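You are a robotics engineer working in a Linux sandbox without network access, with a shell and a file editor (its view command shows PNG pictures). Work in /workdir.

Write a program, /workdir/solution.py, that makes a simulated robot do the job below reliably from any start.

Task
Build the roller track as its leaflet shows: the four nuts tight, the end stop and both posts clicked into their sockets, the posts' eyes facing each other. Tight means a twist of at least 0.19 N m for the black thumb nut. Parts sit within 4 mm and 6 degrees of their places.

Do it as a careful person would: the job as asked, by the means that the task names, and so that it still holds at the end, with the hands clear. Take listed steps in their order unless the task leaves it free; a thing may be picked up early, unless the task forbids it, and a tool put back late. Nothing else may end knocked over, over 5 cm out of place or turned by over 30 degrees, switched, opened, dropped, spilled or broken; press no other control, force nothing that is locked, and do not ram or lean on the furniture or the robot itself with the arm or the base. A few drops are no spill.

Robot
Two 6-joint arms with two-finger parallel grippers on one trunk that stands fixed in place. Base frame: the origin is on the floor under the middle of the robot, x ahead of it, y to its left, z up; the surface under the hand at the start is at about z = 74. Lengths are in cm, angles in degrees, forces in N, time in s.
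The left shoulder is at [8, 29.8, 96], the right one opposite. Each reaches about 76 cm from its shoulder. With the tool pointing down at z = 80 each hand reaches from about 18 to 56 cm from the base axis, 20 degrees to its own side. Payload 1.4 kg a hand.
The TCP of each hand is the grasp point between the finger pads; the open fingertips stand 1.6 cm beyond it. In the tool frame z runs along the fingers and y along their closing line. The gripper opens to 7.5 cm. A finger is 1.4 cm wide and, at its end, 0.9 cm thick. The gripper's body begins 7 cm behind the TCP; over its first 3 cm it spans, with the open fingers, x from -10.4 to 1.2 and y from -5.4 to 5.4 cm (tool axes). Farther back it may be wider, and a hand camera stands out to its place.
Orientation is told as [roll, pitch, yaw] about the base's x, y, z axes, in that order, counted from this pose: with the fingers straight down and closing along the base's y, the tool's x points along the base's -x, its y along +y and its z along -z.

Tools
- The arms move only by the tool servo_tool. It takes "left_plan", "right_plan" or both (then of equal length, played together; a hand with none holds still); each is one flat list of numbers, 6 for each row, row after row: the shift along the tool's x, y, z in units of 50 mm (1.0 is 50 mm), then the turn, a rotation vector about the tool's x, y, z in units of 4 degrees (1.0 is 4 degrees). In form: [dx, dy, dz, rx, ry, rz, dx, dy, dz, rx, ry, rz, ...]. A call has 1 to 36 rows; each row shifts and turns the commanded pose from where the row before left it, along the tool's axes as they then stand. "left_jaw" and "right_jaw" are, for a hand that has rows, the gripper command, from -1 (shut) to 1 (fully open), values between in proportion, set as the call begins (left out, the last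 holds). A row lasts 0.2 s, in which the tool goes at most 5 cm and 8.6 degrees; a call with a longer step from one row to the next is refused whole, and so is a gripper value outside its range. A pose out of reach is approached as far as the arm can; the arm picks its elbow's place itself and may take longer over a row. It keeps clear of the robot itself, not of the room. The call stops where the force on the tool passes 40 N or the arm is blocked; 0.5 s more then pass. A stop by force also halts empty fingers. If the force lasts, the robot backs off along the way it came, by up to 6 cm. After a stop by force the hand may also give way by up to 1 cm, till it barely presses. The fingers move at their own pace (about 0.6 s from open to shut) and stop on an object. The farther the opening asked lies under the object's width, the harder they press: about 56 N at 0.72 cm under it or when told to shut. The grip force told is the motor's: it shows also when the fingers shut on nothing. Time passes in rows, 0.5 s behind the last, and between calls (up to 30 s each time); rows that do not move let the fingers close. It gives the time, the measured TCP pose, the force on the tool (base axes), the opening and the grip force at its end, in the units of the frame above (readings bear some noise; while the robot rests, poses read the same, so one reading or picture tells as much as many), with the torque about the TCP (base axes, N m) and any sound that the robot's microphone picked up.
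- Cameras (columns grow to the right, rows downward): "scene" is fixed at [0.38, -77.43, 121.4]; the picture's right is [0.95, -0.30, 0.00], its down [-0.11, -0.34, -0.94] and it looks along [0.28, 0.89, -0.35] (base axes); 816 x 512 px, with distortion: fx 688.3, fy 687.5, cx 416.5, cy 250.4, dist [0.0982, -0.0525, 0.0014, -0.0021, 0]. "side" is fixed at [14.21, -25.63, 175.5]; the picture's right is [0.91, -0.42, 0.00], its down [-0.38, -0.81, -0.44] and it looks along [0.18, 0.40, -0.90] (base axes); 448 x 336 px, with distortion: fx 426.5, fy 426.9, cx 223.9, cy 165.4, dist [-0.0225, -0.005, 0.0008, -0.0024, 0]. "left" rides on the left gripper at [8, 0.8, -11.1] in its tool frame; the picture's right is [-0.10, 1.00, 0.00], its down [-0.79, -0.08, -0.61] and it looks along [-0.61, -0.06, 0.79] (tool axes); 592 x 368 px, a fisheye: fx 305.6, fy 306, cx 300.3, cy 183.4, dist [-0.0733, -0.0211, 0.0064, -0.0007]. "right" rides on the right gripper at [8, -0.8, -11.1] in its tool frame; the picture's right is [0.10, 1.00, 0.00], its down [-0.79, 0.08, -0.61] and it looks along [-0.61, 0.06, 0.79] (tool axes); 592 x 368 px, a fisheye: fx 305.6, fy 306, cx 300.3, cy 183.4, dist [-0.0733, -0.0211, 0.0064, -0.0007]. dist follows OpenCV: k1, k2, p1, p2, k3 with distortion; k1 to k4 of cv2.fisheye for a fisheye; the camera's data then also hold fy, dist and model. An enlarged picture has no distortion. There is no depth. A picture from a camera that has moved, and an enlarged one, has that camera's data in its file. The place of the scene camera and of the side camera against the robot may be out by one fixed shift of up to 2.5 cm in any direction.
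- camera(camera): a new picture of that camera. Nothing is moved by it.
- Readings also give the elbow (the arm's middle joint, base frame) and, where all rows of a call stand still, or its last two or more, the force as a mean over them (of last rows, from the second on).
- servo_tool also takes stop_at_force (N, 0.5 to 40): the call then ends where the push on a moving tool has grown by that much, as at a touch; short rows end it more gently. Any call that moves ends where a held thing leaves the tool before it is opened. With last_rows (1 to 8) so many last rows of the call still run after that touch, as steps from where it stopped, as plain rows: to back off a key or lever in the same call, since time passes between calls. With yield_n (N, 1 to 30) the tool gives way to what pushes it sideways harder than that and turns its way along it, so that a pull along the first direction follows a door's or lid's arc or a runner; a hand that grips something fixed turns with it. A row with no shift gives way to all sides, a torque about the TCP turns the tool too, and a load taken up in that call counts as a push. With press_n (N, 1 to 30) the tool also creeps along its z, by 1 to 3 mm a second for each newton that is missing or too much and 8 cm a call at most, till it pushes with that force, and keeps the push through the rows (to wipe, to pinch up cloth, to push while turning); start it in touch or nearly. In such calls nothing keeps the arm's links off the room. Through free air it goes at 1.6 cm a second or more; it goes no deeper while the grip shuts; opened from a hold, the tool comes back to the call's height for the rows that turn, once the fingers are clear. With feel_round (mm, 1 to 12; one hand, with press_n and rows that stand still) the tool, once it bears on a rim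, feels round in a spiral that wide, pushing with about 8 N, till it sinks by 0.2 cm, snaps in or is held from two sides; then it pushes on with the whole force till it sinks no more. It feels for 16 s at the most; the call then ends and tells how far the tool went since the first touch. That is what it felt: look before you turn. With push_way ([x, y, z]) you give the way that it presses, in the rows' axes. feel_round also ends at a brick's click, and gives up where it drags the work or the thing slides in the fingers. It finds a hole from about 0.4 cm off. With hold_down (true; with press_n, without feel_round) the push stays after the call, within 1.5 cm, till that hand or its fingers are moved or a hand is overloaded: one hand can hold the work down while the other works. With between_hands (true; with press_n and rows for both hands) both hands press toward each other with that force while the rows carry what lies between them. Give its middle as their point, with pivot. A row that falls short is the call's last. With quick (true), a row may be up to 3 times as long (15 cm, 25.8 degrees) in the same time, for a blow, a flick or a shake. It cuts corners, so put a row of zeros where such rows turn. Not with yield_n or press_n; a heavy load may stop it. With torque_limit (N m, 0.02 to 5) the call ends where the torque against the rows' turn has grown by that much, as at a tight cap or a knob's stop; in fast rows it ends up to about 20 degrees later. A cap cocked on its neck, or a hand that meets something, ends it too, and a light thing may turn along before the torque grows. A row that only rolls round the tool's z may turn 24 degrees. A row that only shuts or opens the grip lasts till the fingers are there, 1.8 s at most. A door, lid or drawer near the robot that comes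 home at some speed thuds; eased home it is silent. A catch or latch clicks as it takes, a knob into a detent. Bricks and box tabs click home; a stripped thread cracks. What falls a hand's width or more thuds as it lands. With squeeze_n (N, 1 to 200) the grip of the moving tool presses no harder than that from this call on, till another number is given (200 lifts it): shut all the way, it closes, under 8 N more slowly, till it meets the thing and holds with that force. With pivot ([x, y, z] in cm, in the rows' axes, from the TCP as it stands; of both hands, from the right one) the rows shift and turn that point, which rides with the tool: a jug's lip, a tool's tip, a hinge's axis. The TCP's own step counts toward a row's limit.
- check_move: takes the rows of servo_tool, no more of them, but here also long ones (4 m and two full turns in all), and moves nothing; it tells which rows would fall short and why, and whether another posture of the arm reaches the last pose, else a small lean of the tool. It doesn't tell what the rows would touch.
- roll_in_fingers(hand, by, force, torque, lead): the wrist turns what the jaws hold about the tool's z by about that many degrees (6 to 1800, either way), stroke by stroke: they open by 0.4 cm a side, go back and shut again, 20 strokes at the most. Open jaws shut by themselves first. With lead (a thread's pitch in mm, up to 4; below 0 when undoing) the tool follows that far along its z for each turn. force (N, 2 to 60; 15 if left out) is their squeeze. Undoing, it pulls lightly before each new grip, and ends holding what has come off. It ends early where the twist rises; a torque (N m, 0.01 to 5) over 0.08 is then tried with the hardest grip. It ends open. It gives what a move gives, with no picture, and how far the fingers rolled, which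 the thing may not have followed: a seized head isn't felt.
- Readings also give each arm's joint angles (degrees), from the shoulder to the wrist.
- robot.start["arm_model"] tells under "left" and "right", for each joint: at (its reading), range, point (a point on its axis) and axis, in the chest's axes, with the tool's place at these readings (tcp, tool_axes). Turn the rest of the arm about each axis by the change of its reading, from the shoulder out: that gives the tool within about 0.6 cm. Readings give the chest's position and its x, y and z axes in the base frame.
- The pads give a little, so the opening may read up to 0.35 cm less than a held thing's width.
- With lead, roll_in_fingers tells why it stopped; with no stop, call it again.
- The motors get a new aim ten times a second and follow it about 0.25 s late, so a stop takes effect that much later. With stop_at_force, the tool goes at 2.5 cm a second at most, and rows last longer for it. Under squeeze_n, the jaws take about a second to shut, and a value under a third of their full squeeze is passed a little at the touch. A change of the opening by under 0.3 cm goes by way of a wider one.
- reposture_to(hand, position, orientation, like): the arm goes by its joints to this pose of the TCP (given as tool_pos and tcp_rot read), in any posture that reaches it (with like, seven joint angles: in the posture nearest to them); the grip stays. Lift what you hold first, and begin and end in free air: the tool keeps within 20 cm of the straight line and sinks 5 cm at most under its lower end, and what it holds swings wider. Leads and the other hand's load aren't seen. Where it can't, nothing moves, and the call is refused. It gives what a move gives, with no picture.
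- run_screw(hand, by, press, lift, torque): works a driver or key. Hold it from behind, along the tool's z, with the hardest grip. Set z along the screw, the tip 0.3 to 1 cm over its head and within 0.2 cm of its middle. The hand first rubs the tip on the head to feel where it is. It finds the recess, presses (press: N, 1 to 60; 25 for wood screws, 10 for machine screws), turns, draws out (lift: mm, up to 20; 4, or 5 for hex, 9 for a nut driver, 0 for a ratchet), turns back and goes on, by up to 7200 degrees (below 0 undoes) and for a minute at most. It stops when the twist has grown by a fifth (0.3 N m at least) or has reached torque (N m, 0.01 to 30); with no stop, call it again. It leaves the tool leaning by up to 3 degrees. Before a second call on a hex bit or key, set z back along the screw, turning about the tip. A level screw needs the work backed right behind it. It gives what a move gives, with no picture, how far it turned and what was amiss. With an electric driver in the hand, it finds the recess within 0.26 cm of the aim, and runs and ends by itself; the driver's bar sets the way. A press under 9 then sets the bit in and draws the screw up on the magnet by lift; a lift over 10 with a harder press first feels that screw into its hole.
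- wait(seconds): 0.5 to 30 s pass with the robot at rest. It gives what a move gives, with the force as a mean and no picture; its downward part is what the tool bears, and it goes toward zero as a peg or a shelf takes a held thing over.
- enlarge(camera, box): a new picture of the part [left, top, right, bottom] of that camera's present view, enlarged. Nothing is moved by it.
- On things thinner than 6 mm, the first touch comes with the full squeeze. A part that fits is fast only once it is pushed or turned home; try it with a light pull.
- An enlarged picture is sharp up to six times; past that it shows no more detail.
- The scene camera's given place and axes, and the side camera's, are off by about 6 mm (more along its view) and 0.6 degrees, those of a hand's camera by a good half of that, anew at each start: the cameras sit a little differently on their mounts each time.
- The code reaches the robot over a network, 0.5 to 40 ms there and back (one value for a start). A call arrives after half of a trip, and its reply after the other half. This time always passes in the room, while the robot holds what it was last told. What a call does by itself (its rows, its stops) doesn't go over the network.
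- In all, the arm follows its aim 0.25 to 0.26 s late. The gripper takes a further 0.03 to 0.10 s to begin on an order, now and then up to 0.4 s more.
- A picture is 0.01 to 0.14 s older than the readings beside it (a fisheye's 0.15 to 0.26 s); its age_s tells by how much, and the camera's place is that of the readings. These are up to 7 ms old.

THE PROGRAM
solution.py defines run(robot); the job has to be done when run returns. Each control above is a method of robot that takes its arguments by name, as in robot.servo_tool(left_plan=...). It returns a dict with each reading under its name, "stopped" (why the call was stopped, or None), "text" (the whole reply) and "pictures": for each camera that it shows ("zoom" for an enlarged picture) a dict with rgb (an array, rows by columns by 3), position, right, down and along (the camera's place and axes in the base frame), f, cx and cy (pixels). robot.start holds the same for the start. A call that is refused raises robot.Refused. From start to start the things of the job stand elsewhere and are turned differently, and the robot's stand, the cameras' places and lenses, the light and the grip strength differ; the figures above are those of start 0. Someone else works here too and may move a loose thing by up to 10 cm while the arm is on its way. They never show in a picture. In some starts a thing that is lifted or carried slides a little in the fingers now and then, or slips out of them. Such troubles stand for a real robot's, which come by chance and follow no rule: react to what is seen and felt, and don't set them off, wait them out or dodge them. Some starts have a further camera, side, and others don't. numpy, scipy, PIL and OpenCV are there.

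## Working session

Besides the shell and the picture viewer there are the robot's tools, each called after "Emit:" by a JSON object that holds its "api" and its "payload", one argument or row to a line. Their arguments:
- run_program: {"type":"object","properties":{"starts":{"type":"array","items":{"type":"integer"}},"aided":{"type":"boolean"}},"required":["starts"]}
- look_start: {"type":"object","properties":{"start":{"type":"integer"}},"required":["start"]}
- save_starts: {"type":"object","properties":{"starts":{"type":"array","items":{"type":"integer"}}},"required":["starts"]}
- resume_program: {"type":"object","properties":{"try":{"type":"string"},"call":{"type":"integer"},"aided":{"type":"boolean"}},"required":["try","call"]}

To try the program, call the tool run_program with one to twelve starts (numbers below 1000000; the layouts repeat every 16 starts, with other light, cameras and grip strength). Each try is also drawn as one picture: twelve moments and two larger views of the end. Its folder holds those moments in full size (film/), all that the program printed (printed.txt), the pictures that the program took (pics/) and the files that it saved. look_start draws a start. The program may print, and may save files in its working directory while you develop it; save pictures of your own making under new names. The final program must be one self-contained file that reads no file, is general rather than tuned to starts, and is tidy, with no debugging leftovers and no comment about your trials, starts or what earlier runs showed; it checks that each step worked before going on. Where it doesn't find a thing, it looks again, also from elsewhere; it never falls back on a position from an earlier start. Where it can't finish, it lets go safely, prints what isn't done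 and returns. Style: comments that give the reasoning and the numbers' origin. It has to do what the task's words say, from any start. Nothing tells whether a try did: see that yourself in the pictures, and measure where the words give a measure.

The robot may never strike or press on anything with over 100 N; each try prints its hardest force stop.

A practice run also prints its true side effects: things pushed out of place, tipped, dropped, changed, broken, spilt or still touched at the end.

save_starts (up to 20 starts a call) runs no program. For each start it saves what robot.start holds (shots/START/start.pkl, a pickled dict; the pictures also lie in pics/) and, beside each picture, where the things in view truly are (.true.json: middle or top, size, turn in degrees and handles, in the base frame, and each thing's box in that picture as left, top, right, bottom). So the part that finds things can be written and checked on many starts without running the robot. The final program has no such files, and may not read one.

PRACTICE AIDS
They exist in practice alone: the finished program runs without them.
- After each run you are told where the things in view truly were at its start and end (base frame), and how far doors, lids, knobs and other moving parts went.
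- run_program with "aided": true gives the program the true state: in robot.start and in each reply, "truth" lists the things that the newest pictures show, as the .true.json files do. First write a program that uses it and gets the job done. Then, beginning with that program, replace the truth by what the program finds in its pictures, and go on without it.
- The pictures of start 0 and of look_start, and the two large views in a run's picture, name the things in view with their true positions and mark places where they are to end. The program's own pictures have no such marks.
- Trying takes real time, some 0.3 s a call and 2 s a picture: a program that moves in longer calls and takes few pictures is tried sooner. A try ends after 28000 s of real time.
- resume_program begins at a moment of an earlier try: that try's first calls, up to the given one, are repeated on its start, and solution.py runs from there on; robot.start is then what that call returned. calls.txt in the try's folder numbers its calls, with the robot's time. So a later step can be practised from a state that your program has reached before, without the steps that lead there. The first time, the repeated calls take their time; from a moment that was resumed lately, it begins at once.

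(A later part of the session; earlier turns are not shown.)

```bash
cd /workdir && cat src/40_arm.py
```

```text
# --------------------------------------------------------------------------------------------------------------- arms
# Link lengths and ranges are those of robot.start["arm_model"], with all joints counted from the upright upper arm
# and the hanging hand: swing, shoulder, elbow, wrist pitch, wrist roll, hand turn. The elbow is kept 9 degrees short of
# its stop, because a nearly straight arm falls centimetres short of where it is read to be.

LOWEST, HIGHEST = np.array([-148, -88, -57, -178, -88, -118]), np.array([148, 118, 85, -2, 88, 118])
UPPER_ARM, FOREARM, WRIST = 26.4, (24.5, 0, 6), 7.4
DOWN = Ry(180)
HAND = shift(-4.4, 0, -16.63) @ DOWN
# How far a joint's aim must lead before friction lets it go: some three quarters of what slow to-and-fro moves show,
# since too much lead makes corrections overshoot.
SLACK = np.array([0.03, 0.15, 0.06, 0.35, 0.35, 0.42])
STIFFNESS = np.array([250, 250, 200, 15, 9, 8])  # N m for each radian that a joint trails its aim
LASH = np.array([0.13, 0.04, 0.02, 0.04, 0.07, 0.05])  # how far pictures show each link to trail its motor's reading


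def hand_pose(x, y, z, yaw=0.0, pitch=0.0):
    """Fingers down, the camera behind them as seen along yaw; a negative pitch leans the fingertips forward."""
    return shift(x, y, z) @ Rz(yaw) @ Ry(pitch) @ DOWN


def picture_pose(picture):
    u, _, v = np.linalg.svd(np.c_[picture["right"], picture["down"], picture["along"]])
    M = shift(*picture["position"])
    M[:3, :3] = u @ v
    return M


def chain(q):
    """The tool's pose from the foot of the arm."""
    return (Rz(q[0]) @ shift(2) @ Ry(q[1]) @ shift(z=UPPER_ARM) @ Ry(q[2]) @ shift(*FOREARM)
            @ Ry(q[3]) @ shift(z=-WRIST) @ Rx(q[4]) @ Rz(q[5]) @ HAND)


def joints(M):
    """The inverse of chain, elbow up. Beyond reach the elbow comes out past its stop."""
    E = M @ inv(HAND)
    p = E[:3, 3]
    swing = np.degrees(np.arctan2(p[1], p[0]))
    R = Rz(-swing) @ E
    pitch = np.arctan2(R[0, 2], R[2, 2])
    roll, spin = np.arcsin(np.clip(-R[1, 2], -1, 1)), np.arctan2(R[1, 0], R[1, 1])
    out, up = np.hypot(p[0], p[1]) - 2 + WRIST * np.sin(pitch), p[2] + WRIST * np.cos(pitch)
    a, b = UPPER_ARM, norm(FOREARM)
    cosine = (out ** 2 + up ** 2 - a * a - b * b) / (2 * a * b)
    bend = np.arccos(max(cosine, -1)) if cosine < 1 else 1 - cosine
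    shoulder = np.arctan2(out, up) - np.arctan2(b * np.sin(bend), a + b * np.cos(bend))
    elbow = bend - np.arctan2(FOREARM[0], FOREARM[2])
    return np.r_[swing, np.degrees([shoulder, elbow, pitch - shoulder - elbow, roll, spin])]


class Arm:
    """One arm in true coordinates: offsets turn the motors' readings into the joints' real angles.

    told is the tool's pose as it is read, counted from the told place of the arm's foot; base is the foot's true place.
    """

    def __init__(self, robot, side):
        self.robot, self.side = robot, side
        self.told_base = np.array(robot.start["chest position"]) + (6, 30 if side == "left" else -30, 0)
        self.base, self.offsets, self.errors = self.told_base, np.zeros(6), np.zeros(9)
        picture = robot.start["pictures"].get(side) or robot.camera(camera=side)["pictures"][side]
        self.lens = {key: picture[key] for key in ("f", "fy", "cx", "cy", "dist")}
        self.frame = picture["rgb"].shape[1::-1]
        self.read, self.lash, self.white, self.heard = None, np.zeros(6), None, ""
        self.note(robot.start)
        self.restart()
        self.first = self.q
        self.told_mount = inv(shift(*self.told_base) @ self.told) @ picture_pose(picture)
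        self.mount = self.told_mount
        self.held, self.span, self.fix = None, 0.0, np.eye(4)

    def correct(self, errors):
        """Takes six joint offsets and a small shift. In its first posture the tool's place is read about right."""
        self.goal = self.goal + errors[:6] - self.offsets
        self.errors, self.offsets = errors, errors[:6]
        self.base = self.told_base + (chain(self.first) - chain(self.first + self.offsets))[:3, 3] + errors[6:]

    def forward(self, q):
        return shift(*self.base) @ chain(q)

    def inverse(self, M):
        return joints(shift(*-self.base) @ M)

    def margin(self, M):
        """Degrees to the nearest joint stop, of the readings or of an elbow that reaches M from the told foot."""
        read = self.inverse(M) - self.offsets
        least = np.minimum(read - LOWEST, HIGHEST - read).min()
        return least if least < 0 or read[2] > 0 else min(least, joints(shift(*-self.told_base) @ M)[2] - LOWEST[2])

    def note(self, reply):
        self.told = shift(*(reply[self.side + "_tool_pos"] - self.told_base))
        self.told[:3, :3] = Rotation.from_euler("xyz", reply[self.side + "_tcp_rot"], degrees=True).as_matrix()
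        self.told = self.told @ DOWN
        before, self.read = self.read, joints(self.told)
        if before is not None:
            self.lash = np.clip(self.lash + before - self.read, -LASH, LASH)
        self.width, self.force = reply[self.side + "_width"], np.array(reply[self.side + "_ft_force"])
        self.torque = np.array(reply[self.side + "_torque"])
        self.reply, self.heard = reply, self.heard + str(reply.get("heard", ""))

    @property
    def q(self):
        return self.read + self.lash + self.offsets

    @property
    def pose(self):
        return self.forward(self.q)

    def restart(self):
        """After a stop the robot takes up its aim from where the arm stands."""
        self.aim, self.goal, self.slack = self.told, self.q, -self.lash
        self.bias = self.miss = np.zeros(6)

    def rebase(self):
        """Takes the aim anew from the readings after a move through free air, when each joint trails by its slack.

        Rows are steps from the robot's aim, so a degree of error in it grows to half a cm within 30 cm.
        """
        self.goal = self.q
        self.bias = self.miss = np.zeros(6)
        self.aim = chain(self.goal - self.offsets + self.slack)

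    def play(self, path, rest=3, width=None, **options):
        """Runs through joint angles, one row each, and tells whether it got to the end."""
        rows = []
        for q in path:
            self.slack = np.clip(self.slack + 6 * (q - self.goal), -SLACK - LASH, SLACK + LASH)
            self.goal = q
            aim = chain(q - self.offsets + self.slack + self.bias)
            x = twist(inv(self.aim) @ aim)
            parts = int(max(norm(x[:3]) / 4.8, norm(x[3:]) / 8.3)) + 1  # a row takes 5 cm and 8.6 degrees at most
            for M in [self.aim @ step(x * (i + 1) / parts) for i in range(parts)]:
                rows.append(twist(inv(self.aim) @ M) / (5, 5, 5, 4, 4, 4))
                self.aim = M
        rows += [np.zeros(6)] * rest
        if width is not None and not self.held:
            options[self.side + "_jaw"] = float(np.clip(width / 3.75 - 1, -1, 1))
        for i in range(0, len(rows), 36):
            self.note(self.robot.servo_tool(**{self.side + "_plan": np.ravel(rows[i:i + 36]).tolist()}, **options))
            if self.reply["stopped"] or "as far as the arm can" in self.reply["text"]:
                self.restart()
            if self.held and ("left the tool" in self.reply["text"] or self.width < self.span - 0.45):
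                raise Astray(self.held, "slipped out of the fingers")
            if self.reply["stopped"] or "as far as the arm can" in self.reply["text"]:
                return False
        return True

    def line(self, A, B, pace=1.0):
        """Joint angles along a straight line, in steps of pace cm or three times as many degrees."""
        x = twist(inv(A) @ B)
        n = int(max(norm(x[:3]), norm(x[3:]) / 3) / pace) + 1
        return [self.inverse(A @ step(x * (i + 1) / n)) for i in range(n)]

    def slide(self, M, pace=1.0, **options):
        if self.margin(M) < -12:
            raise Trouble("a move is out of reach")
        return self.play(self.line(self.forward(self.goal), M, pace), **options)

    def jaws(self, width, rest=4, **options):
        self.play([], rest, width, **options)

    def bodies(self, M, width):
        return gripper(M, width, SOLID_FINGERS) + [(CAMERA, M)]

    def raised(self, q, floor):
        """The posture near q in which hand and load are above floor(points); at long reach it draws in and leans."""
        for _ in range(12):
            M = self.forward(q)
            P = [apply(W, solid.corners) for solid, W in self.bodies(M, 6)]
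            P = np.vstack(P + ([apply(M @ self.held.local, self.held.solid.bounds)] if self.held else []))
            lack = np.max(floor(P) - P[:, 2])
            if lack < 0.05:
                break
            M = shift(z=min(lack, 3)) @ M
            inward = shift(*apply(Rz(q[0]), (-0.3, 0, 0)))
            for _ in range(20):
                if self.inverse(M)[2] > min(q[2], LOWEST[2] + 10):
                    break
                M = inward @ M
            q = self.inverse(M)
            q[3] = min(q[3], HIGHEST[3] + self.offsets[3] - 3)
        return q

    def travel(self, M, floor, rest=4, **options):
        """Goes up, across above floor, and down to M."""
        start, end = self.goal, self.inverse(M)
        if self.margin(M) < -12:
            raise Trouble("a place is out of reach")
        a, b = self.raised(start, floor), self.raised(end, floor)
        way = [start] + self.line(self.forward(start), self.forward(a), 2)
        way += [self.raised(a + (b - a) * t, floor) for t in np.linspace(0, 1, 13)[1:]]
        way = np.array(way + self.line(self.forward(b), M, 2))
        moves = np.array([twist(inv(self.forward(p)) @ self.forward(q)) for p, q in zip(way, way[1:])])
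        rows = np.r_[0, np.cumsum(np.maximum(norm(moves[:, :3]) / 3.5, norm(moves[:, 3:]) / 7.5) + 1e-6)]
        n = int(rows[-1]) + 3  # easing in and out takes a row at each end
        speed = np.minimum(np.minimum(np.arange(n) + 1, n - np.arange(n)), 3)
        at = np.cumsum(speed) / speed.sum() * rows[-1]
        self.bias = np.zeros(6)
        if not self.play(np.array([np.interp(at, rows, joint) for joint in way.T]).T, rest, **options):
            raise Trouble("the arm was stopped on its way: %s" % (self.reply["stopped"] or "out of reach"))
        LOG("   miss", self.goal - self.q)
        self.rebase()

    def back_off(self, distance=4.0):
        """Draws the hand back along its fingers."""
        self.slide(self.pose @ shift(z=-distance), 1.5)
        self.rebase()

    def jacobian(self, q, point):
        """How far a point of the tool frame goes for each degree of each joint, one row for a joint."""
        return np.array([apply(self.forward(q + 0.1 * e), point) - apply(self.forward(q), point) for e in np.eye(6)]) / 0.1

    def bear(self, M, point, forces):
        """Stays at M while a point of the tool frame bears on something with these forces, one row each.

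        Aiming lower would not do: the wrist is so soft that it would tilt, and push sideways by up to half as much.
        """
        q = self.inverse(M)
        lead = np.degrees(np.degrees(np.array(forces) @ self.jacobian(q, point).T / 100) / STIFFNESS)
        return self.play(q + lead)

    def nudge(self, M, point, sharp, above=0.0, **options):
        """One step from where the arm is read to be, to bring a point of the tool frame above its place under M.

        Friction makes small moves of the wrist uncertain. So wrist joints that are within sharp degrees are aimed at
        the middle of the band in which it holds them, and the stiff first three joints make up for them.
        """
        now, q, place = self.q, self.inverse(M), apply(M, point) + (0, 0, above)
        q[3:] = np.where(abs(q - now)[3:] < sharp, now[3:], q[3:])
        for _ in range(2):
            J = self.jacobian(q, point)[:3]
            q[:3] += np.linalg.solve(J @ J.T + 1e-4 * np.eye(3), J @ (place - apply(self.forward(q), point)))
        miss = self.goal - now
        crept = (self.slack == 0) & (abs(miss) > 0.12)  # so its aim has wandered to the edge of the band
        gain = np.where(miss * self.miss < 0, 0.5, 1)  # a joint that has overshot would swing to and fro
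        self.bias = np.clip(self.bias + gain * (miss + crept * np.sign(miss) * SLACK), -1.5, 1.5)
        self.goal, self.slack, self.miss = now, np.zeros(6), miss
        return self.play([q], **options)

    def settle(self, M, point, within, sharp, above=0.0, tries=4):
        for _ in range(tries):
            off = apply(self.pose, point) - apply(M, point) - (0, 0, above)
            if norm(off) < within and abs(self.inverse(M) - self.q)[3:].max() < 1.5 * sharp:
                break
            self.nudge(M, point, sharp, above)

    def zoom(self, u, v, half):
        """An undistorted picture of the square about the direction (u, v, 1) of the hand camera."""
        lens = self.lens
        ends = np.array([[[u - half, v], [u + half, v]]], float)
        K = np.array([[lens["f"], 0, lens["cx"]], [0, lens["fy"], lens["cy"]], [0, 0, 1]], float)
        x, y = cv2.fisheye.distortPoints(ends, K, np.array(lens["dist"][:4], float))[0].T
        middle = np.clip(y.mean(), 6, self.frame[1] - 6)  # a flat box is filled out to a square, even past the frame
        frame = [max(x[0], 0), middle - 5, min(x[1], self.frame[0]), middle + 5]
        return View(self, self.robot.enlarge(camera=self.side, box=[int(round(b)) for b in frame])["pictures"]["zoom"])

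    def look(self, points, spare=1.0):
        """A picture of these points, and of spare cm round them."""
        P = apply(inv(self.pose @ self.mount), points)
        depth = np.maximum(P[:, 2:], 4)
        low, high = ((P[:, :2] - spare) / depth).min(0), ((P[:, :2] + spare) / depth).max(0)
        low, high = np.clip(low, (-1, -1.4), (0.6, 0)), np.clip(high, (-0.6, -1), (1, 0.35))  # the palm hides v > 0.35
        middle = np.maximum((low + high) / 2, (-1, -0.64))
        return self.zoom(*middle, np.clip(np.r_[middle - low, high - middle].max(), 0.14, 0.85))
```

```bash
cd /workdir && cat src/50_survey.py
```

```text
# -------------------------------------------------------------------------------------------------------- calibration

LANDMARKS = ("bed", "full tray", "full rack")
LOOSE = {"rail": 2, "stop": 1, "sender": 1, "nut": 4, "reflector": 1}
POSTS = ("reflector", "sender")
STANDING = ("stop",) + POSTS


def sight(kind, view, guess=None):
    """Where a big thing stands before the camera: (kind, view, pose in the camera's frame, covariance), or None."""
    guesses = [guess] if guess is not None else candidates(kind, [view], lambda P: P[:, 0] < 72, 2, spread=0.5)
    fits = [Fit([Thing(kind, M)], [view], (2, 2, 2, 4, 4, 4), (1.5, 1, 0.6, 0.3, 0.15, 0.08)) for M in guesses]
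    fit = max(fits, key=lambda f: f.score, default=None)
    if fit is None or fit.score < 0.58 or fit.count < 200:
        return None
    # Besides the fit's own error, play and flex put the hand some 0.08 cm and 0.15 degrees off in each posture.
    tool = inv(fit.pose) @ view.tool
    J = np.array([twist(tool @ step(e) @ inv(tool)) for e in np.diag(np.repeat([0.08, 0.15], 3))]).T
    return kind, view, inv(view.pose) @ fit.pose, 4 * np.linalg.inv(fit.information + 1e-3 * np.eye(6)) + J @ J.T


def calibrate(arms, sightings):
    """Sets each arm's joint offsets so that the landmarks stand level and still. Returns their poses."""
    kinds = sorted({kind for kind, _, _, _ in sightings})
    roots = [np.linalg.cholesky(np.linalg.inv(cover)).T for _, _, _, cover in sightings]
    begun = {kind: view.pose @ N for kind, view, N, _ in sightings}
    doubt = np.array([0.3, 0.6, 0.9, 4, 1.5, 3.5, 0.15, 0.15, 0.2])  # the wrist has most of the error that the task tells of

    def unpack(x):
        arms[0].correct(x[:9].copy())
        arms[1].correct(x[9:18].copy())
        return {kind: shift(a, b, TABLE) @ Rz(c) for kind, (a, b, c) in zip(kinds, x[18:].reshape(-1, 3))}

    def errors(x):
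        places = unpack(x)
        out = [x[:18] / np.tile(doubt, 2)]
        for (kind, view, N, _), root in zip(sightings, roots):
            D = inv(view.pose @ N) @ places[kind]
            out.append(root @ twist(D @ Rz(180) if D[0, 0] < 0 and LOOKS[kind][0] == 180 else D))
        return np.concatenate(out)

    x = np.concatenate([arm.errors for arm in arms] + [[*begun[kind][:2, 3], heading(begun[kind])] for kind in kinds])
    result = least_squares(errors, least_squares(errors, x, max_nfev=4).x, loss="cauchy", f_scale=3, max_nfev=8)
    places = unpack(result.x)
    LOG("calib", *[a.errors for a in arms], "res", norm(result.fun[18:].reshape(-1, 6)).round(1))
    return places


# -------------------------------------------------------------------------------------------------------------- scene

class Scene:
    """The two arms and what is known of the table."""

    def __init__(self, robot):
        self.arms = [Arm(robot, side) for side in ("left", "right")]
        self.things, self.views, self.sightings, self.places = [], [], [], {}
        self.bed = self.leaflet = self.area = None
        self.stand = Thing("stand", np.eye(4))
        self.lost = []  # things to be looked for anew
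        self.missed = []  # the tool's poses in grasps that failed
        self.stuck = []  # parts that cannot be moved aside

    def others(self, *left_out):
        return [thing for thing in self.things if thing not in left_out]

    def other(self, arm):
        return self.arms[arm is self.arms[0]]

    def floor(self, P):
        """The height to travel at: 3 cm over the posts, the tallest parts, and as far from the leaflet and the panel."""
        height = np.where(P[:, 0] < 19, 15.5, 12.4)  # the stand's slab ends at x = 16.4, 13.5 cm over the table
        for thing in self.things:
            if thing.kind in ("leaflet", "panel"):
                x, y, _ = apply(inv(thing.pose), P).T
                over = np.minimum((x + 5.5) * np.sqrt(3), 30) * (abs(y - 13.7) < 25)
                height = np.maximum(height, over if thing.kind == "leaflet" else 16 * (x > -19) * (y > -1))
        return TABLE + height

    def park(self, arm):
        """Draws an arm in to its own side, out of the other's way, and turns its camera on the bed."""
        side = np.sign(arm.base[1])
        q = np.array([30 * side, -2, 8, -14, 0, 0.0])
        if self.bed:
            def astray(wrist):  # the bed should show above the fingertips, with the wrist bent no more than that needs
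                way = unit(apply(inv(arm.forward(np.r_[q[:3], wrist]) @ arm.mount), self.bed.middle + (0, 0, 3)))
                return np.r_[way - (0, -0.3, 0.95), (wrist - q[3:]) / (200, 200, 600)]
            q[3:] = least_squares(astray, (-15, 0, -60 * side), bounds=((-50, -50, -105), (-12, 50, 105))).x
        if abs(q - arm.q).max() > 8:
            arm.travel(arm.forward(q), self.floor, width=0.5)

    def go(self, arm, M, **options):
        self.park(self.other(arm))
        arm.travel(M, self.floor, **options)

    def overlook(self, arm, place, yaw=0.0, height=22.0):
        """Takes the camera as nearly over a place as the arm allows, seen along yaw from the arm's foot."""
        swing = np.degrees(np.arctan2(*(place - arm.base)[1::-1]))
        for back in range(40):
            M = shift(place[0], place[1], TABLE + height) @ Rz(swing) @ shift(-back) @ Ry(-min(back, 16)) @ Rz(yaw)
            M = M @ shift(3) @ DOWN
            if arm.margin(M) > 8:
                return self.go(arm, M, width=7.5)
        raise Trouble("no arm's posture looks at a place")

    def note_landmarks(self, view):
        self.views.append(view)
        for kind in LANDMARKS:
            guess = self.places.get(kind)
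            if guess is None or shown(view, SOLIDS[kind], guess) > 0.4:
                seen = guess is not None and sight(kind, view, guess) or sight(kind, view)
                self.sightings += [seen] if seen else []
        if self.sightings and self.sightings[-1][1] is view:
            self.places = calibrate(self.arms, self.sightings)

    def check_camera(self, arm):
        """Finds how the camera sits, from the fingers; if the background hides their edges it waits for another."""
        if arm.mount is arm.told_mount:
            views = []
            for width in (1.0, 6.0):
                arm.jaws(width)
                views.append(arm.zoom(0, 0.05, 0.4))
            mount = find_mount(arm, views)
            arm.mount = arm.mount if mount is None else mount

    def survey(self):
        """Each hand looks over its half of the table, and from two sides at a landmark to tell its joints apart."""
        for arm in self.arms:
            side = np.sign(arm.base[1])
            for x, y, pitch in ((37, 10, -5), (45, 12, -18), (49, 34, -18), (37, 34, -5)):
                self.go(arm, hand_pose(x, y * side, 98, 0, pitch), width=7.5)
                view = arm.zoom(0, -0.52, 0.85)
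                self.check_camera(arm)
                self.note_landmarks(view)
            arm.white = np.median([view.white for view in self.views[-4:]], 0)
            if self.places:
                near = min(self.places.values(), key=lambda M: norm(M[:3, 3] - arm.base - (25, 0, 0)))[:3, 3]
                for yaw in (-75, 75):
                    self.overlook(arm, near, yaw)
                    self.note_landmarks(arm.look(near + box(pair(12), pair(12), (0, 4)), 0))
        for arm, y in itertools.product(self.arms, (22, 0, 48)):
            if len(self.places) < len(LANDMARKS):
                self.overlook(arm, np.array([45, y * np.sign(arm.base[1]), TABLE]))
                self.note_landmarks(arm.zoom(0, -0.52, 0.85))
        if len(self.places) < len(LANDMARKS):
            raise Trouble("not found: " + ", ".join(kind for kind in LANDMARKS if kind not in self.places))
        self.bed, tray, rack = (Thing(kind.split()[-1], self.places[kind]) for kind in LANDMARKS)
        self.things = [self.bed, tray, rack, self.stand] + [Thing("plate", M, rack) for M in IN_RACK]
        self.things += [Thing("roller", M, tray) for M in IN_TRAY]
        fits = [Fit([Thing("leaflet", M)], self.views, (1, 1, 0.3, 0.3, 2, 3), (1.5, 1, 0.5, 0.25), self.things)
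                for M in candidates("leaflet", self.views, lambda P: P[:, 0] > 45, 3, Rz(-40), 0.4)]
        best = max(fits, key=lambda fit: fit.score, default=None)
        if best and best.score > 0.35:
            self.leaflet = Thing("leaflet", level(best.pose))
            self.things.append(self.leaflet)
        LOG("leaflet", [round(f.score, 2) for f in fits])
        for kind, count in LOOSE.items():
            self.things += self.gather(kind, count)
        self.mark_off(self.unexplained())
        self.views, self.sightings = [], []

    def vacant(self, P, others, gap=0.5):
        """Which places on the table are before the leaflet and clear of the other things."""
        free = np.full(len(P), True)
        if self.leaflet:
            x, y, _ = apply(inv(self.leaflet.pose), P).T
            free = (x < -2) & (x > -55) & (abs(y - 13.7) < 45)  # the bench is 50 cm deep there, the kit's share 70 wide
        for thing in others:
            free &= ~thing.covers(P, gap)
        return free

    def under(self, place):
        """The bed, rack or tray that stands at a place, if any."""
        return next((t for t in self.things if t.kind in FLOORS and t.covers(place)), None)

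    def perched_nut(self):
        """A list of the nut, if any, that lies flat on a holder's floor. Edges there fit by chance up to a score of 0.45."""
        def allowed(P):
            free = holder.covers(P)
            free[free] = np.all([t.solid.gap(apply(inv(t.pose), P[free] + (0, 0, holder.floor + 1))) > 0.7
                                 for t in self.things], 0)
            return free

        guesses = []
        for holder, rest in itertools.product([t for t in self.things if t.kind in FLOORS], RESTS["nut"][::2]):
            guesses += candidates("nut", self.views, allowed, 8, shift(z=holder.floor) @ rest, 0.15)
        ranked = sorted((vouch("nut", self.views, M, self.things) for M in guesses), key=first, reverse=True)
        LOG("perched", [(round(float(s), 2), M[:3, 3].round(1)) for s, M in ranked[:4]])
        for score, M in ranked[:2]:
            if score > 0.35:
                score, M = self.look_closer("nut", M)
                if score > 0.52:
                    return [Thing("nut", M)]
        return []

    def gather(self, kind, count, likely=(), fallen=False):
        """Finds the things of a kind; likely are poses to try first. A doubtful one is looked at from close by.

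        While some are missing it looks from more places, and is a little less choosy each time.
        """
        more = [(x, y, yaw) for yaw in (0, 60) for x, y in itertools.product((52, 30), (-8, 18, -30, 42))]
        found, rejected, least = [], [], least_score(kind) + 0.02
        while True:
            known, guesses = self.things + found, list(likely)
            for rest in RESTS[kind] if fallen else RESTS[kind][:1]:
                guesses += candidates(kind, self.views, lambda P: self.vacant(P, known + [t for _, t in rejected]),
                                      count + 5, rest, 0.15)
                for lift in (1, 2) if fallen and kind in PAINT else ():  # on top of something
                    guesses += candidates(kind, self.views, lambda P: self.vacant(P, [t for t in known if t.kind == kind]),
                                          2, shift(z=lift) @ rest, 0.15)
            ranked = sorted((vouch(kind, self.views, M, known) for M in guesses), key=first, reverse=True)
            LOG(kind, [(round(float(s), 2), M[:3, 3].round(1)) for s, M in ranked[:count + 2]])
            for score, M in ranked:
                thing = Thing(kind, M)
                if len(found) < count and score > least / 2 and self.apart(thing, found):
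                    if score < least or kind in POSTS:
                        score, thing.local = self.look_closer(kind, M)
                    if score < least:
                        rejected.append((score, thing))
                    else:
                        found.append(thing)
            for score, thing in sorted(rejected, key=first, reverse=True):
                if len(found) < count and score >= least and self.apart(thing, found):
                    found.append(thing)
            if not found and fallen and kind == "nut":
                found = self.perched_nut()
            if len(found) == count:
                for post in found if kind in POSTS else ():
                    post.local = eye_forward(post, self.views, self.things)
                return found
            if not more:
                raise Missing("not found: " + kind)
            least = max(0.92 * least, 0.7 * least_score(kind))
            for x, y, yaw in (more.pop(0), more.pop(0)):
                self.views.append(self.close_view(np.array([[x, y, TABLE]]), yaw, 15))

    def apart(self, thing, found):
        """Whether a thing is not one that is known already."""
        same = [t for t in self.things + found if t.kind == thing.kind and abs(t.middle[2] - thing.middle[2]) < 3]
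        return self.vacant(thing.middle[None], same)[0]

    def look_closer(self, kind, guess):
        """Scores a candidate afresh in a close view, in which it may lie a centimetre from where it was expected."""
        thing = Thing(kind, guess)
        self.views.append(self.close_view(thing.bounds))
        rest = shift(*-thing.middle[:2], -TABLE) @ guess
        poses = [guess] + candidates(kind, self.views[-1:], lambda P: norm((P - thing.middle)[:, :2]) < 2.5, 1, rest)
        turns = (0, 90, 180, 270) if kind in POSTS else (0,)
        found = [vouch(kind, self.views[-1:], M @ Rz(a), self.things) for M in poses for a in turns]
        LOG("  close", np.array([s for s, _ in found]))
        return max(found, key=first)

    def lie_of(self, nut):
        """The pose of a nut that may have fallen on its rim or its top, or lean on something.

        Its collar shows only from close by, and faintly; the rest that explains most edges there is taken.
        """
        views, found, holder = [self.close_view(nut.bounds, yaw, 1.5) for yaw in (0, 70)], [], self.under(nut.middle)
        for rest in shift(z=holder.floor if holder else 0) @ RESTS["nut"]:
            guesses = [candidates("nut", [view], lambda P: norm((P - nut.middle)[:, :2]) < 2, 1, rest) for view in views]
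            for lean, trust in ((0.2, 1), (8, 0.9)):
                fits = [best_fit([Thing("nut", M)], [view], (0.4, 0.4, 0.05 + lean / 40, lean, lean, 0.01 + tilt(rest) / 6),
                                 spread(0, 1, 0.3), self.things, reach=0.4) for view, some in zip(views, guesses) for M in some]
                if fits:
                    found.append((trust * sum(fit.count * (fit.score - 0.15) for fit in fits), max(fits, key=lambda f: f.score).pose))
        LOG("lie", [(round(s), round(tilt(M)), M[2, 2] > 0) for s, M in found])
        return max(found, key=first)[1] if found else nut.pose

    def lie_of_plate(self, place, likely):
        """The pose of a plate that fell near a place. It may stand, lie or lean on anything, so its fits are left free."""
        def worth(fit):  # a chance fit has 0.3 of its outline on edges, a true one over 0.6 of some 500 points
            P = apply(fit.pose, SOLIDS["plate"].points)
            sunk = np.any([t.solid.gap(apply(inv(t.pose), P)) < 0.3 - 0.7 * (t.kind != "plate") for t in self.things], 0)
            pale = colour_score(LOOKS["plate"][2][-1:], fit.pose[None], self.views[-2:])[0]
            return fit.count * (fit.score - 0.3) * ramp(np.mean(sunk | (P[:, 2] < TABLE - 0.5)), 0.4, 0.1) * ramp(pale, 0.3, 0.7)

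        def fit_at(M, leans):
            plate = Thing("plate", M)
            return best_fit([plate], self.views[-2:], (1.5, 1.5, 1.5, 20, 8, 8), [(0, 0, 0, *lean, 0) for lean in leans],
                            self.things, shift(*plate.middle) @ Rz(heading(M)), 1)

        for x, y in ((0, 0), (10, 0), (-8, 0), (0, 12), (0, -12)):
            if x or y:
                self.views += [self.close_view(np.array([place + (x, y, 0)]), yaw, 14) for yaw in (-30, 30)]
            guesses = likely + [M for lift in (0, 1.5, 3, 4.5) for kind, rest in (("plate", np.eye(4)), ("lying plate", Rx(90) @ shift(0, 0.3, -3.6)))
                                for M in candidates(kind, self.views[-2:], lambda P: norm((P - place - (x, y, 0))[:, :2]) < 14,
                                                    3, shift(z=lift) @ rest, 0.15)]
            fits = sorted((fit_at(M, [(0, 0)]) for M in guesses), key=worth)[-3:]
            best = max(fits + [fit_at(fit.pose, [(0, 0), (0, 10), (0, -10), (20, 0), (-20, 0)]) for fit in fits], key=worth)
            LOG("plate", worth(best), best.score, best.count, [round(worth(f)) for f in fits], Thing("plate", best.pose).middle, tilt(best.pose))
            if worth(best) > 90:
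                return best.pose
        raise Missing("not found: plate")

    def close_view(self, points, yaw=0.0, spare=3.0):
        arm = min(self.arms, key=lambda a: norm(points.mean(0) - a.base))
        self.overlook(arm, points.mean(0), yaw, 17)
        return arm.look(points, spare)

    def unexplained(self):
        """Points over the table that no view shows against bare table, and that no known thing explains."""
        P = box(np.arange(14, 80, 0.5), np.arange(-48, 56, 0.5), [TABLE + 1.5])
        for view in self.views:
            at, seen = lookup(view, apply(inv(view.pose), P))
            P = P[~seen | (view.colour("pale")[at] < 128)]
        return P[self.vacant(P, self.things, 1.0)]

    def mark_off(self, points):
        """Notes the kit's share of the bench, which is all that is known to be firm and free, and what is beside it.

        The neighbours' leaflets stand in line with the kit's own. Their coloured boxes show among the points; the
        grey panel does not, but it keeps 8 cm behind the tape that the kit's left end nearly touches.
        """
        frame = self.leaflet.pose if self.leaflet else shift(75, 0, TABLE)
        P = np.vstack([apply(inv(frame), thing.bounds) for thing in self.things if thing.kind not in ("stand", "leaflet")])
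        (front, right, _), (back, left, _) = P.min(0), P.max(0)
        self.area = Thing("area", frame, solid=Solid([box((front + 1.5, back + 1.5), (right - 1.5, left + 1.5), (0, 1))]))
        self.things += [Thing("panel", frame @ shift(y=left + 6)), Thing("leaflet", frame @ shift(2, right - 40))]
        corner, mask = np.array([front + 4, right - 15]), np.zeros((100, 180), np.uint8)
        cells = np.round((apply(inv(frame), points)[:, :2] - corner) / 0.5).astype(int)
        mask[tuple(cells[((cells >= 0) & (cells < mask.shape)).all(1)].T)] = 1
        for operation in (cv2.MORPH_CLOSE, cv2.MORPH_OPEN):  # closes the gaps of lettering, then drops specks and lines
            mask = cv2.morphologyEx(mask, operation, np.ones((5, 5), np.uint8))
        for y, x, wide, long, _ in cv2.connectedComponentsWithStats(mask)[2][1:] * 0.5:
            solid = Solid([box((x - 0.5, x + long), (y - 0.5, y + wide), (0, 2.5)) + (*corner, 0)])
            if not right < solid.middle[1] < left:
                self.things.append(Thing("box", frame, solid=solid))
```

```bash
cd /workdir && sed -n 1,280p src/60_plan.py
```

```text
# ----------------------------------------------------------------------------------------------------------- planning

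class Part:
    """How a kind of part is handled.

    widths gives, for each turn of the fingers' closing line from its y, how wide it is there. The TCP goes at height
    and at one of the offsets along the fingers' breadth. They may come askew by one of rolls and swivels, for the part
    to right itself as they shut. It fits its seat in each of turns. At clear above the seat it is a centimetre over all
    that is built; it meets the seat at entry above it, and finds its way in when it is no more than play aside.
    """

    def __init__(self, widths, height, turns, clear, entry, play, offsets=(), rolls=(), swivels=()):
        self.widths, self.height, self.turns = widths, height, turns
        self.clear, self.entry, self.play = clear, entry, play
        self.offsets, self.rolls, self.swivels = ([0] + [a * s for a in sizes for s in SIGNS]
                                                  for sizes in (offsets, rolls, swivels))


PARTS = {  # in the leaflet's order
    "plate": Part({0: 0.6}, 3.9, (0, 180), 7.8, 4.6, 0.2, (1.8, 5.4), (5, 10, 15)),
    "roller": Part({90: 2.0}, 0.7, (0, 180), 3.9, 2.05, 0.2, (1, 1.4, 1.8), (5, 10, 15, 20)),
    "rail": Part({0: 1.6}, 1.8, (0, 180), 3.6, 2.2, 0.12, (3, 6, 9.5), (4, 8, 12)),
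    "nut": Part(dict.fromkeys(range(0, 180, 20), 2.4), 1.95, range(0, 360, 20), 2.6, 1.0, 0.18, (), (6, 12, 17)),
    "stop": Part({90: 0.96, 0: 4.4}, 7.3, (0, 180), 8.2, 0.8, 0.13, (), (5, 10), (15, 30, 45)),
    "reflector": Part({0: 1.94, 90: 1.94}, 8.2, (0,), 7.0, 0.8, 0.13, (), (5,), (15, 30)),
}
PARTS["sender"] = PARTS["reflector"]
SEATS = {
    "plate": [shift(0, GAUGE * s, BED_TOP) for s in SIGNS],
    "roller": [shift(x, 0, 4.4) for x in NOTCHES],
    "rail": [shift(0, GAUGE * s, PILLAR_TOP) for s in SIGNS],
    "nut": [shift(STUD_X * sx, GAUGE * sy, RAIL_TOP) for sx in SIGNS for sy in SIGNS],
    "stop": [shift(STUD_X, 0, BED_TOP)],
    "reflector": [shift(0, SOCKET_Y, BED_TOP) @ Rz(180)],
    "sender": [shift(0, -SOCKET_Y, BED_TOP)],
}
FLAT = ("rail", "nut")  # these are gripped with the fingertips nearly on the table


def clearance(bodies, things, least):
    """The narrowest gap between any of the (solid, pose) bodies and any of the things, up to least."""
    corners = np.array([apply(M, solid.bounds) for solid, M in bodies]).reshape(-1, 8, 3)
    for thing in things:
        back, (low, high) = inv(thing.pose), thing.solid.bounds[[0, -1]]
        C = apply(back, corners)
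        for k in np.flatnonzero(((C.max(1) > low - least) & (C.min(1) < high + least)).all(1)):
            solid, N = bodies[k][0], back @ bodies[k][1]
            for a, P in ((thing.solid, apply(N, solid.points)), (solid, apply(inv(N), thing.solid.points))):
                P = P[((P > a.bounds[0] - least) & (P < a.bounds[-1] + least)).all(1)]
                least = min(least, a.gap(P).min()) if len(P) else least
            if least < 0:
                return least
    return least


class Grasp:
    """pick is the tool's pose on the part as the fingers come, hold its pose once they have righted the part.

    Costs here and below are rough ranks of risk; a plan under 2 is an easy one.
    """

    def __init__(self, kind, yaw, offset, pitch, roll, swivel, last):
        part, flat = PARTS[kind], kind in FLAT
        self.width, lean = part.widths[yaw % 180], np.abs(np.sin(np.radians([pitch, roll])))
        # A leaning fingertip must be higher by what its corner dips. A post's head reaches out toward its eye.
        at = shift(y=0.2 * (kind in POSTS)) @ Rz(yaw) @ shift(offset, 0, part.height + flat * (0.6 * lean[0] - TIP))
        hand = Ry(pitch) @ shift(z=TIP * flat) @ DOWN
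        slot = shift(z=(0.7 - part.height) * (kind == "plate"))  # a plate can only tilt about the rack's slot
        self.pick = shift(z=flat * lean[1] * (self.width / 2 + 0.6)) @ at @ Rz(swivel) @ slot @ Rx(roll) @ inv(slot) @ hand
        self.hold, self.roll, self.swivel = at @ hand, roll, swivel
        self.key = offset, pitch, 0 if last and kind == "nut" else yaw  # alike for grasps that end in the same poses
        self.opening = self.width + (0.7 if kind == "roller" else 1.4 if flat else 2) + abs(swivel) / 20
        self.opening += abs(roll) / 12 * (kind == "plate")
        self.cost = (roll / {"roller": 25}.get(kind, 7)) ** 2 + (swivel / 25) ** 2
        self.cost += abs(pitch) / 50 + abs(offset) / 30 + (self.width > 3)
        if last:  # a leaning or off-centre hold makes a part harder to aim
            self.cost += (pitch / 30) ** 2 + (offset / 6) ** 2


def hover(M):
    """The pose back along the fingers from which a part is first looked at, with the fingertips over all parts."""
    return M @ shift(z=min(M[2, 3] - TABLE - 12.5, -5) / -M[2, 2])


@functools.lru_cache(None)
def grasps(kind, last):
    """All grasps, cheapest first; last tells that the part goes into its seat with them."""
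    part, pitches = PARTS[kind], (0, -6, -12, -18, -26, -34, -42, 6, 12, 18, 24, 30)
    pitches += (-50, -58) if kind in STANDING else (3,) if kind == "roller" else ()
    ways = [(yaw + half, offset, pitch, roll, swivel) for (yaw, width), half, offset, pitch, roll, swivel in itertools.product(
        part.widths.items(), (0, 180), part.offsets, pitches, part.rolls, part.swivels) if width < 3 or not (roll or swivel)]
    return sorted((Grasp(kind, *way, last) for way in ways), key=lambda grasp: grasp.cost)


class Tipper:
    """A grasp on a fallen part, whose pads cross the part's axis at height and end beyond cm past it.

    The part is set down at put, pitched by lie, and comes to rest at rest; both have its middle over the origin.
    """
    roll = swivel = 0

    def __init__(self, kind, yaw, pitch, lie, height, beyond, width):
        at = shift(y=0.2 * (kind in POSTS and height > 6)) @ Rz(yaw) @ shift(z=height)
        self.pick = self.hold = at @ Ry(pitch) @ shift(z=TIP - beyond) @ DOWN
        self.width, self.opening = width, width + 1.4
        self.put, self.rest = (resting(kind, Ry(a)) for a in (lie, 90 * round(lie / 90) if kind == "nut" else lie))


def ways(kind, lies, *grips):
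    """Tippers for each {pitch: lie} and (height, beyond, width), in all the turns that a part's shape makes alike."""
    period = {"nut": 20, "stop": 180}.get(kind, 90)
    return [[Tipper(kind, yaw, pitch, lie, height, beyond, width) for yaw in range(90 * (width < 1), 360, period)]
            for pitch, lie in lies.items() for height, beyond, width in grips]  # only the stop's blade is that thin


# For each way that a part can fall: the ways to tip it a quarter turn back, and those that only take it to a roomier spot.
# Near the table the hand can lean 46 degrees toward its camera and 36 toward its palm. A nut tips by itself from its top
# onto its rim beyond 65 degrees, and onto its collar within 37 of upright; its lies leave 12 degrees to spare.
STAND_UP = dict.fromkeys((-54, -62, 48, 58), 0)
FALLS = {
    "nut": [(ways("nut", {-70: 24, -54: 12, 44: -24}, (0.9, 0.5, 2.4)), ways("nut", {-90: 90, 90: -90}, (0.9, 0.5, 2.4))),
            (ways("nut", {134: -103, -144: 102}, (0.5, 0.5, 2.4)), ways("nut", dict.fromkeys((180, 160, -160), 180), (0.5, 0.5, 2.4)))],
    "stop": [(ways("stop", STAND_UP, (6, 0.15, 4.4), (3.8, 0.4, 4.4), (5.3, 0.6, 0.96)),
              ways("stop", {-96: 96, -120: 96, 96: -96, 72: -96}, (5.5, 0.3, 4.4), (2.2, 0.6, 4.4)))],
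} | {kind: [(ways(kind, STAND_UP, (7.3, 0.55, 1.94)),
             ways(kind, {-91: 91, -115: 91, 91: -91, 67: -91}, (7.3, 0.6, 1.94), (0.6, 0.6, 2.2)))] for kind in POSTS}


class Crosswise:
    """A grasp on the two long edges of a plate that lies with its y up (side 1) or down, the camera toward its -x.

    Both fingertips end at least beyond cm past the plate's underside.
    """
    swivel = 0

    def __init__(self, side, offset, pitch, roll, beyond):
        dips = np.abs(np.sin(np.radians([pitch, roll]))) @ (-0.5, 2.3)
        self.pick = self.hold = (shift(offset, 0, 2.3) @ Rx(roll - 90 * side) @ shift(z=-0.3 - beyond - dips)
                                 @ Ry(pitch) @ shift(z=TIP) @ DOWN)
        self.width, self.opening, self.roll, self.lie = 4.6, 5.9, roll, 90 * side
        self.cost = 3 + (roll / 10) ** 2 + abs(pitch) / 30 + abs(offset) / 5 - 2 * beyond


BY_END = shift(-9, 0, 1.6) @ Ry(90)  # the tool's pose on a plate that it holds by 2.5 cm of its end


def meeting(arm, lie):
    """The pose of a plate, turned by lie about its length, where both hands reach it with 13 degrees to all joints' stops."""
    side = np.sign(arm.base[1])
    return shift(37, 5 * side, 94) @ Rz(50 * side) @ Ry(26) @ Rx(lie - 15 * side) @ shift(z=-2.3)


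class Plan:
    """An arm takes a thing with a grasp to a goal: its seat in the bed's frame or, without one, a spot on the table.

    With no grasp it hooks the thing, the tool at hook in the thing's frame, and drags it there. bodies is the room
    that all this takes.
    """

    def __init__(self, cost, thing, arm, grasp, goal, bodies=(), hook=None):
        self.cost, self.thing, self.arm, self.grasp, self.goal = cost, thing, arm, grasp, goal
        self.bodies, self.hook = list(bodies), hook
        self.seat = self.origin = self.grip = None  # origin is the thing's pose before the lift, grip that in the tool
        self.upright = None  # the grasp with which a plate goes on after it has been turned upright
        self.unsure = False  # whether the thing may come to rest otherwise than meant
        self.rim = -np.inf  # the tool's height when a nut lies on the tip of its stud
        self.presses = 0  # how often a part was pressed into its socket with the whole force and did not snap


CLEARING = 3.5  # the cost of first moving a small part out of the way


def tightness(bodies, things):
    """A cost for the gap to things of one sort, by its share of a comfortable one. Loose things are less well known."""
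    need, extra = (0.8, 0) if things[0].holder or things[0].kind not in LOOSE else (1.5, things[0].kind in STANDING)
    share = (clearance(bodies, things, need + extra) - extra) / need
    return 4 * (1 - share) ** 2 if share > 0.12 else np.inf


def approach(arm, M, width, depth):
    """The hand's bodies on the last depth cm of its way to M."""
    return [body for back in (0, 2, 5, 8) if back <= depth for body in arm.bodies(M @ shift(z=-back), width)]


class Planner(Scene):
    def strain(self, arm, *poses):
        """A cost for coming near a joint's stop, where there is little room to correct."""
        margin = np.inf
        for M in poses:
            margin = min(margin, arm.margin(M))
            if margin < 2:
                return np.inf
        return max(14 - margin, 0) / 10

    def crowding(self, bodies, thing):
        """A cost for the nearness of the table and of the other things to these bodies."""
        # The fingers may touch the table, whose height is known to some 0.4 cm.
        lowest = min(apply(M, solid.corners)[:, 2].min() - 1.4 * (solid in (PALM, CAMERA)) for solid, M in bodies)
        if lowest < TABLE - 0.4:
            return np.inf
        others = self.others(thing)
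        loose = [t for t in others if not t.holder and t.kind in LOOSE]
        # So may they the floor that a fallen part lies on; and a rail may be laid on the tray's floor.
        perched = not thing.holder and thing.heights.min() > 0.35 and lowest > TABLE + 0.4
        cost = tightness(bodies, [Thing(t.kind, t.pose, solid=BARE[t.kind])
                                  if perched and t.kind in BARE or (t.kind, thing.kind) == ("tray", "rail") else t
                                  for t in others if t not in loose])
        share = clearance([(GUARD, M) for solid, M in bodies if solid is PALM], [self.stand], 1.4) / 1.4
        cost += 8 * (1 - share) ** 2 if share > 0.12 else np.inf
        for t in loose if cost < np.inf else ():
            cost += min(tightness(bodies, [t]), np.inf if t.kind == "rail" or t in self.stuck else CLEARING)
        return cost

    def reaching(self, arm, thing, grasp):
        M = thing.pose @ grasp.pick
        return approach(arm, M, grasp.opening, 8) + [(thing.solid, M @ inv(grasp.hold))] * bool(grasp.swivel)

    def room(self, arm, thing, grasp):
        """A cost for what is in the way of a grasp or hides the thing just before it, and for its having failed."""
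        M = thing.pose @ grasp.pick
        if thing.kind == "plate" and thing.holder:
            # Tilted away from the rack's middle, a plate wedges in its slot and takes the rack along.
            if (thing.local @ grasp.pick @ inv(grasp.hold))[1, 2] * np.sign(thing.local[1, 3]) > 0.1:
                return np.inf
        cost = self.crowding(self.reaching(arm, thing, grasp), thing)
        if cost < np.inf and not thing.holder:
            cost += self.hiding(arm, thing, M @ shift(z=-2))
        return cost + self.failed(M)

    def hiding(self, arm, thing, M):
        """A cost for the share of a thing that others hide from the camera of a hand at M."""
        P, eye = apply(thing.pose, thing.solid.points[::3]), (M @ arm.mount)[:3, 3]
        hidden = [other.solid.hides(apply(inv(other.pose), P), apply(inv(other.pose), eye), 0.3)
                  for other in self.others(thing) if norm(other.middle - eye) < 15 + other.solid.radius]
        share = np.any(hidden, 0).mean() if hidden else 0
        return 3 * share / (1.4 - share)

    def failed(self, M):
        return 2 * sum(norm(twist(inv(F) @ M) / (1.5, 1.5, 1.5, 10, 10, 10)) < 1 for F in self.missed)

    def best_goal(self, arm, thing, hold, width, goals, bound):
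        """The cost and the tool's pose of the best (cost, pose) goal, cheapest first, for a part that is held so."""
        part, ranked, best = PARTS[thing.kind], [], (np.inf, None)
        for cost, goal in goals:
            if cost >= bound or len(ranked) >= 25:
                break
            cost += self.strain(arm, goal @ hold, shift(z=part.clear) @ goal @ hold)
            ranked += [(cost, goal @ hold)] if cost < bound else []
        for cost, M in sorted(ranked, key=first):
            if cost < min(best[0], bound):
                best = min(best, (cost + self.crowding(approach(arm, M, width + 0.7, 2), thing), M), key=first)
        return best

    def cheapest(self, thing, goals, last, bound=25.0):
        """The cheapest plan under a bound that takes a thing to one of the goals, or only lifts it; None if none does."""
        best, known, pose, least = None, {}, thing.pose, goals[0] if goals else (0, None)
        for grasp, arm in itertools.product(grasps(thing.kind, last), self.arms):
            if grasp.cost + least[0] >= bound:
                break
            key = arm.side, grasp.key
            cost = grasp.cost + known.get(key, least)[0]
            if cost < bound:
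                own = grasp.cost + self.strain(arm, pose @ grasp.pick, hover(pose @ grasp.pick))
                if goals and own + least[0] < bound and key not in known:
                    known[key] = self.best_goal(arm, thing, grasp.hold, grasp.width, goals, bound)
                cost = own + known.get(key, least)[0]
            if cost < bound:
                cost += self.room(arm, thing, grasp)
            if cost < bound:
                best, bound = Plan(cost, thing, arm, grasp, known[key][1] @ inv(grasp.hold) if goals else None), cost - 0.3
        if best and goals:
            best.bodies = self.reaching(best.arm, thing, best.grasp)
            best.bodies += approach(best.arm, best.goal @ best.grasp.hold, best.grasp.width + 0.7, 2)
        return best

    def seatings(self, kind, seat):
        """The poses in which a part fills its seat, with their costs."""
        rolls = (0, -8, 8, -16, 16) if kind == "roller" else (0,)
        return [(abs(roll) / 40, self.bed.pose @ seat @ Rz(a) @ Ry(roll)) for roll in rolls for a in PARTS[kind].turns]
```

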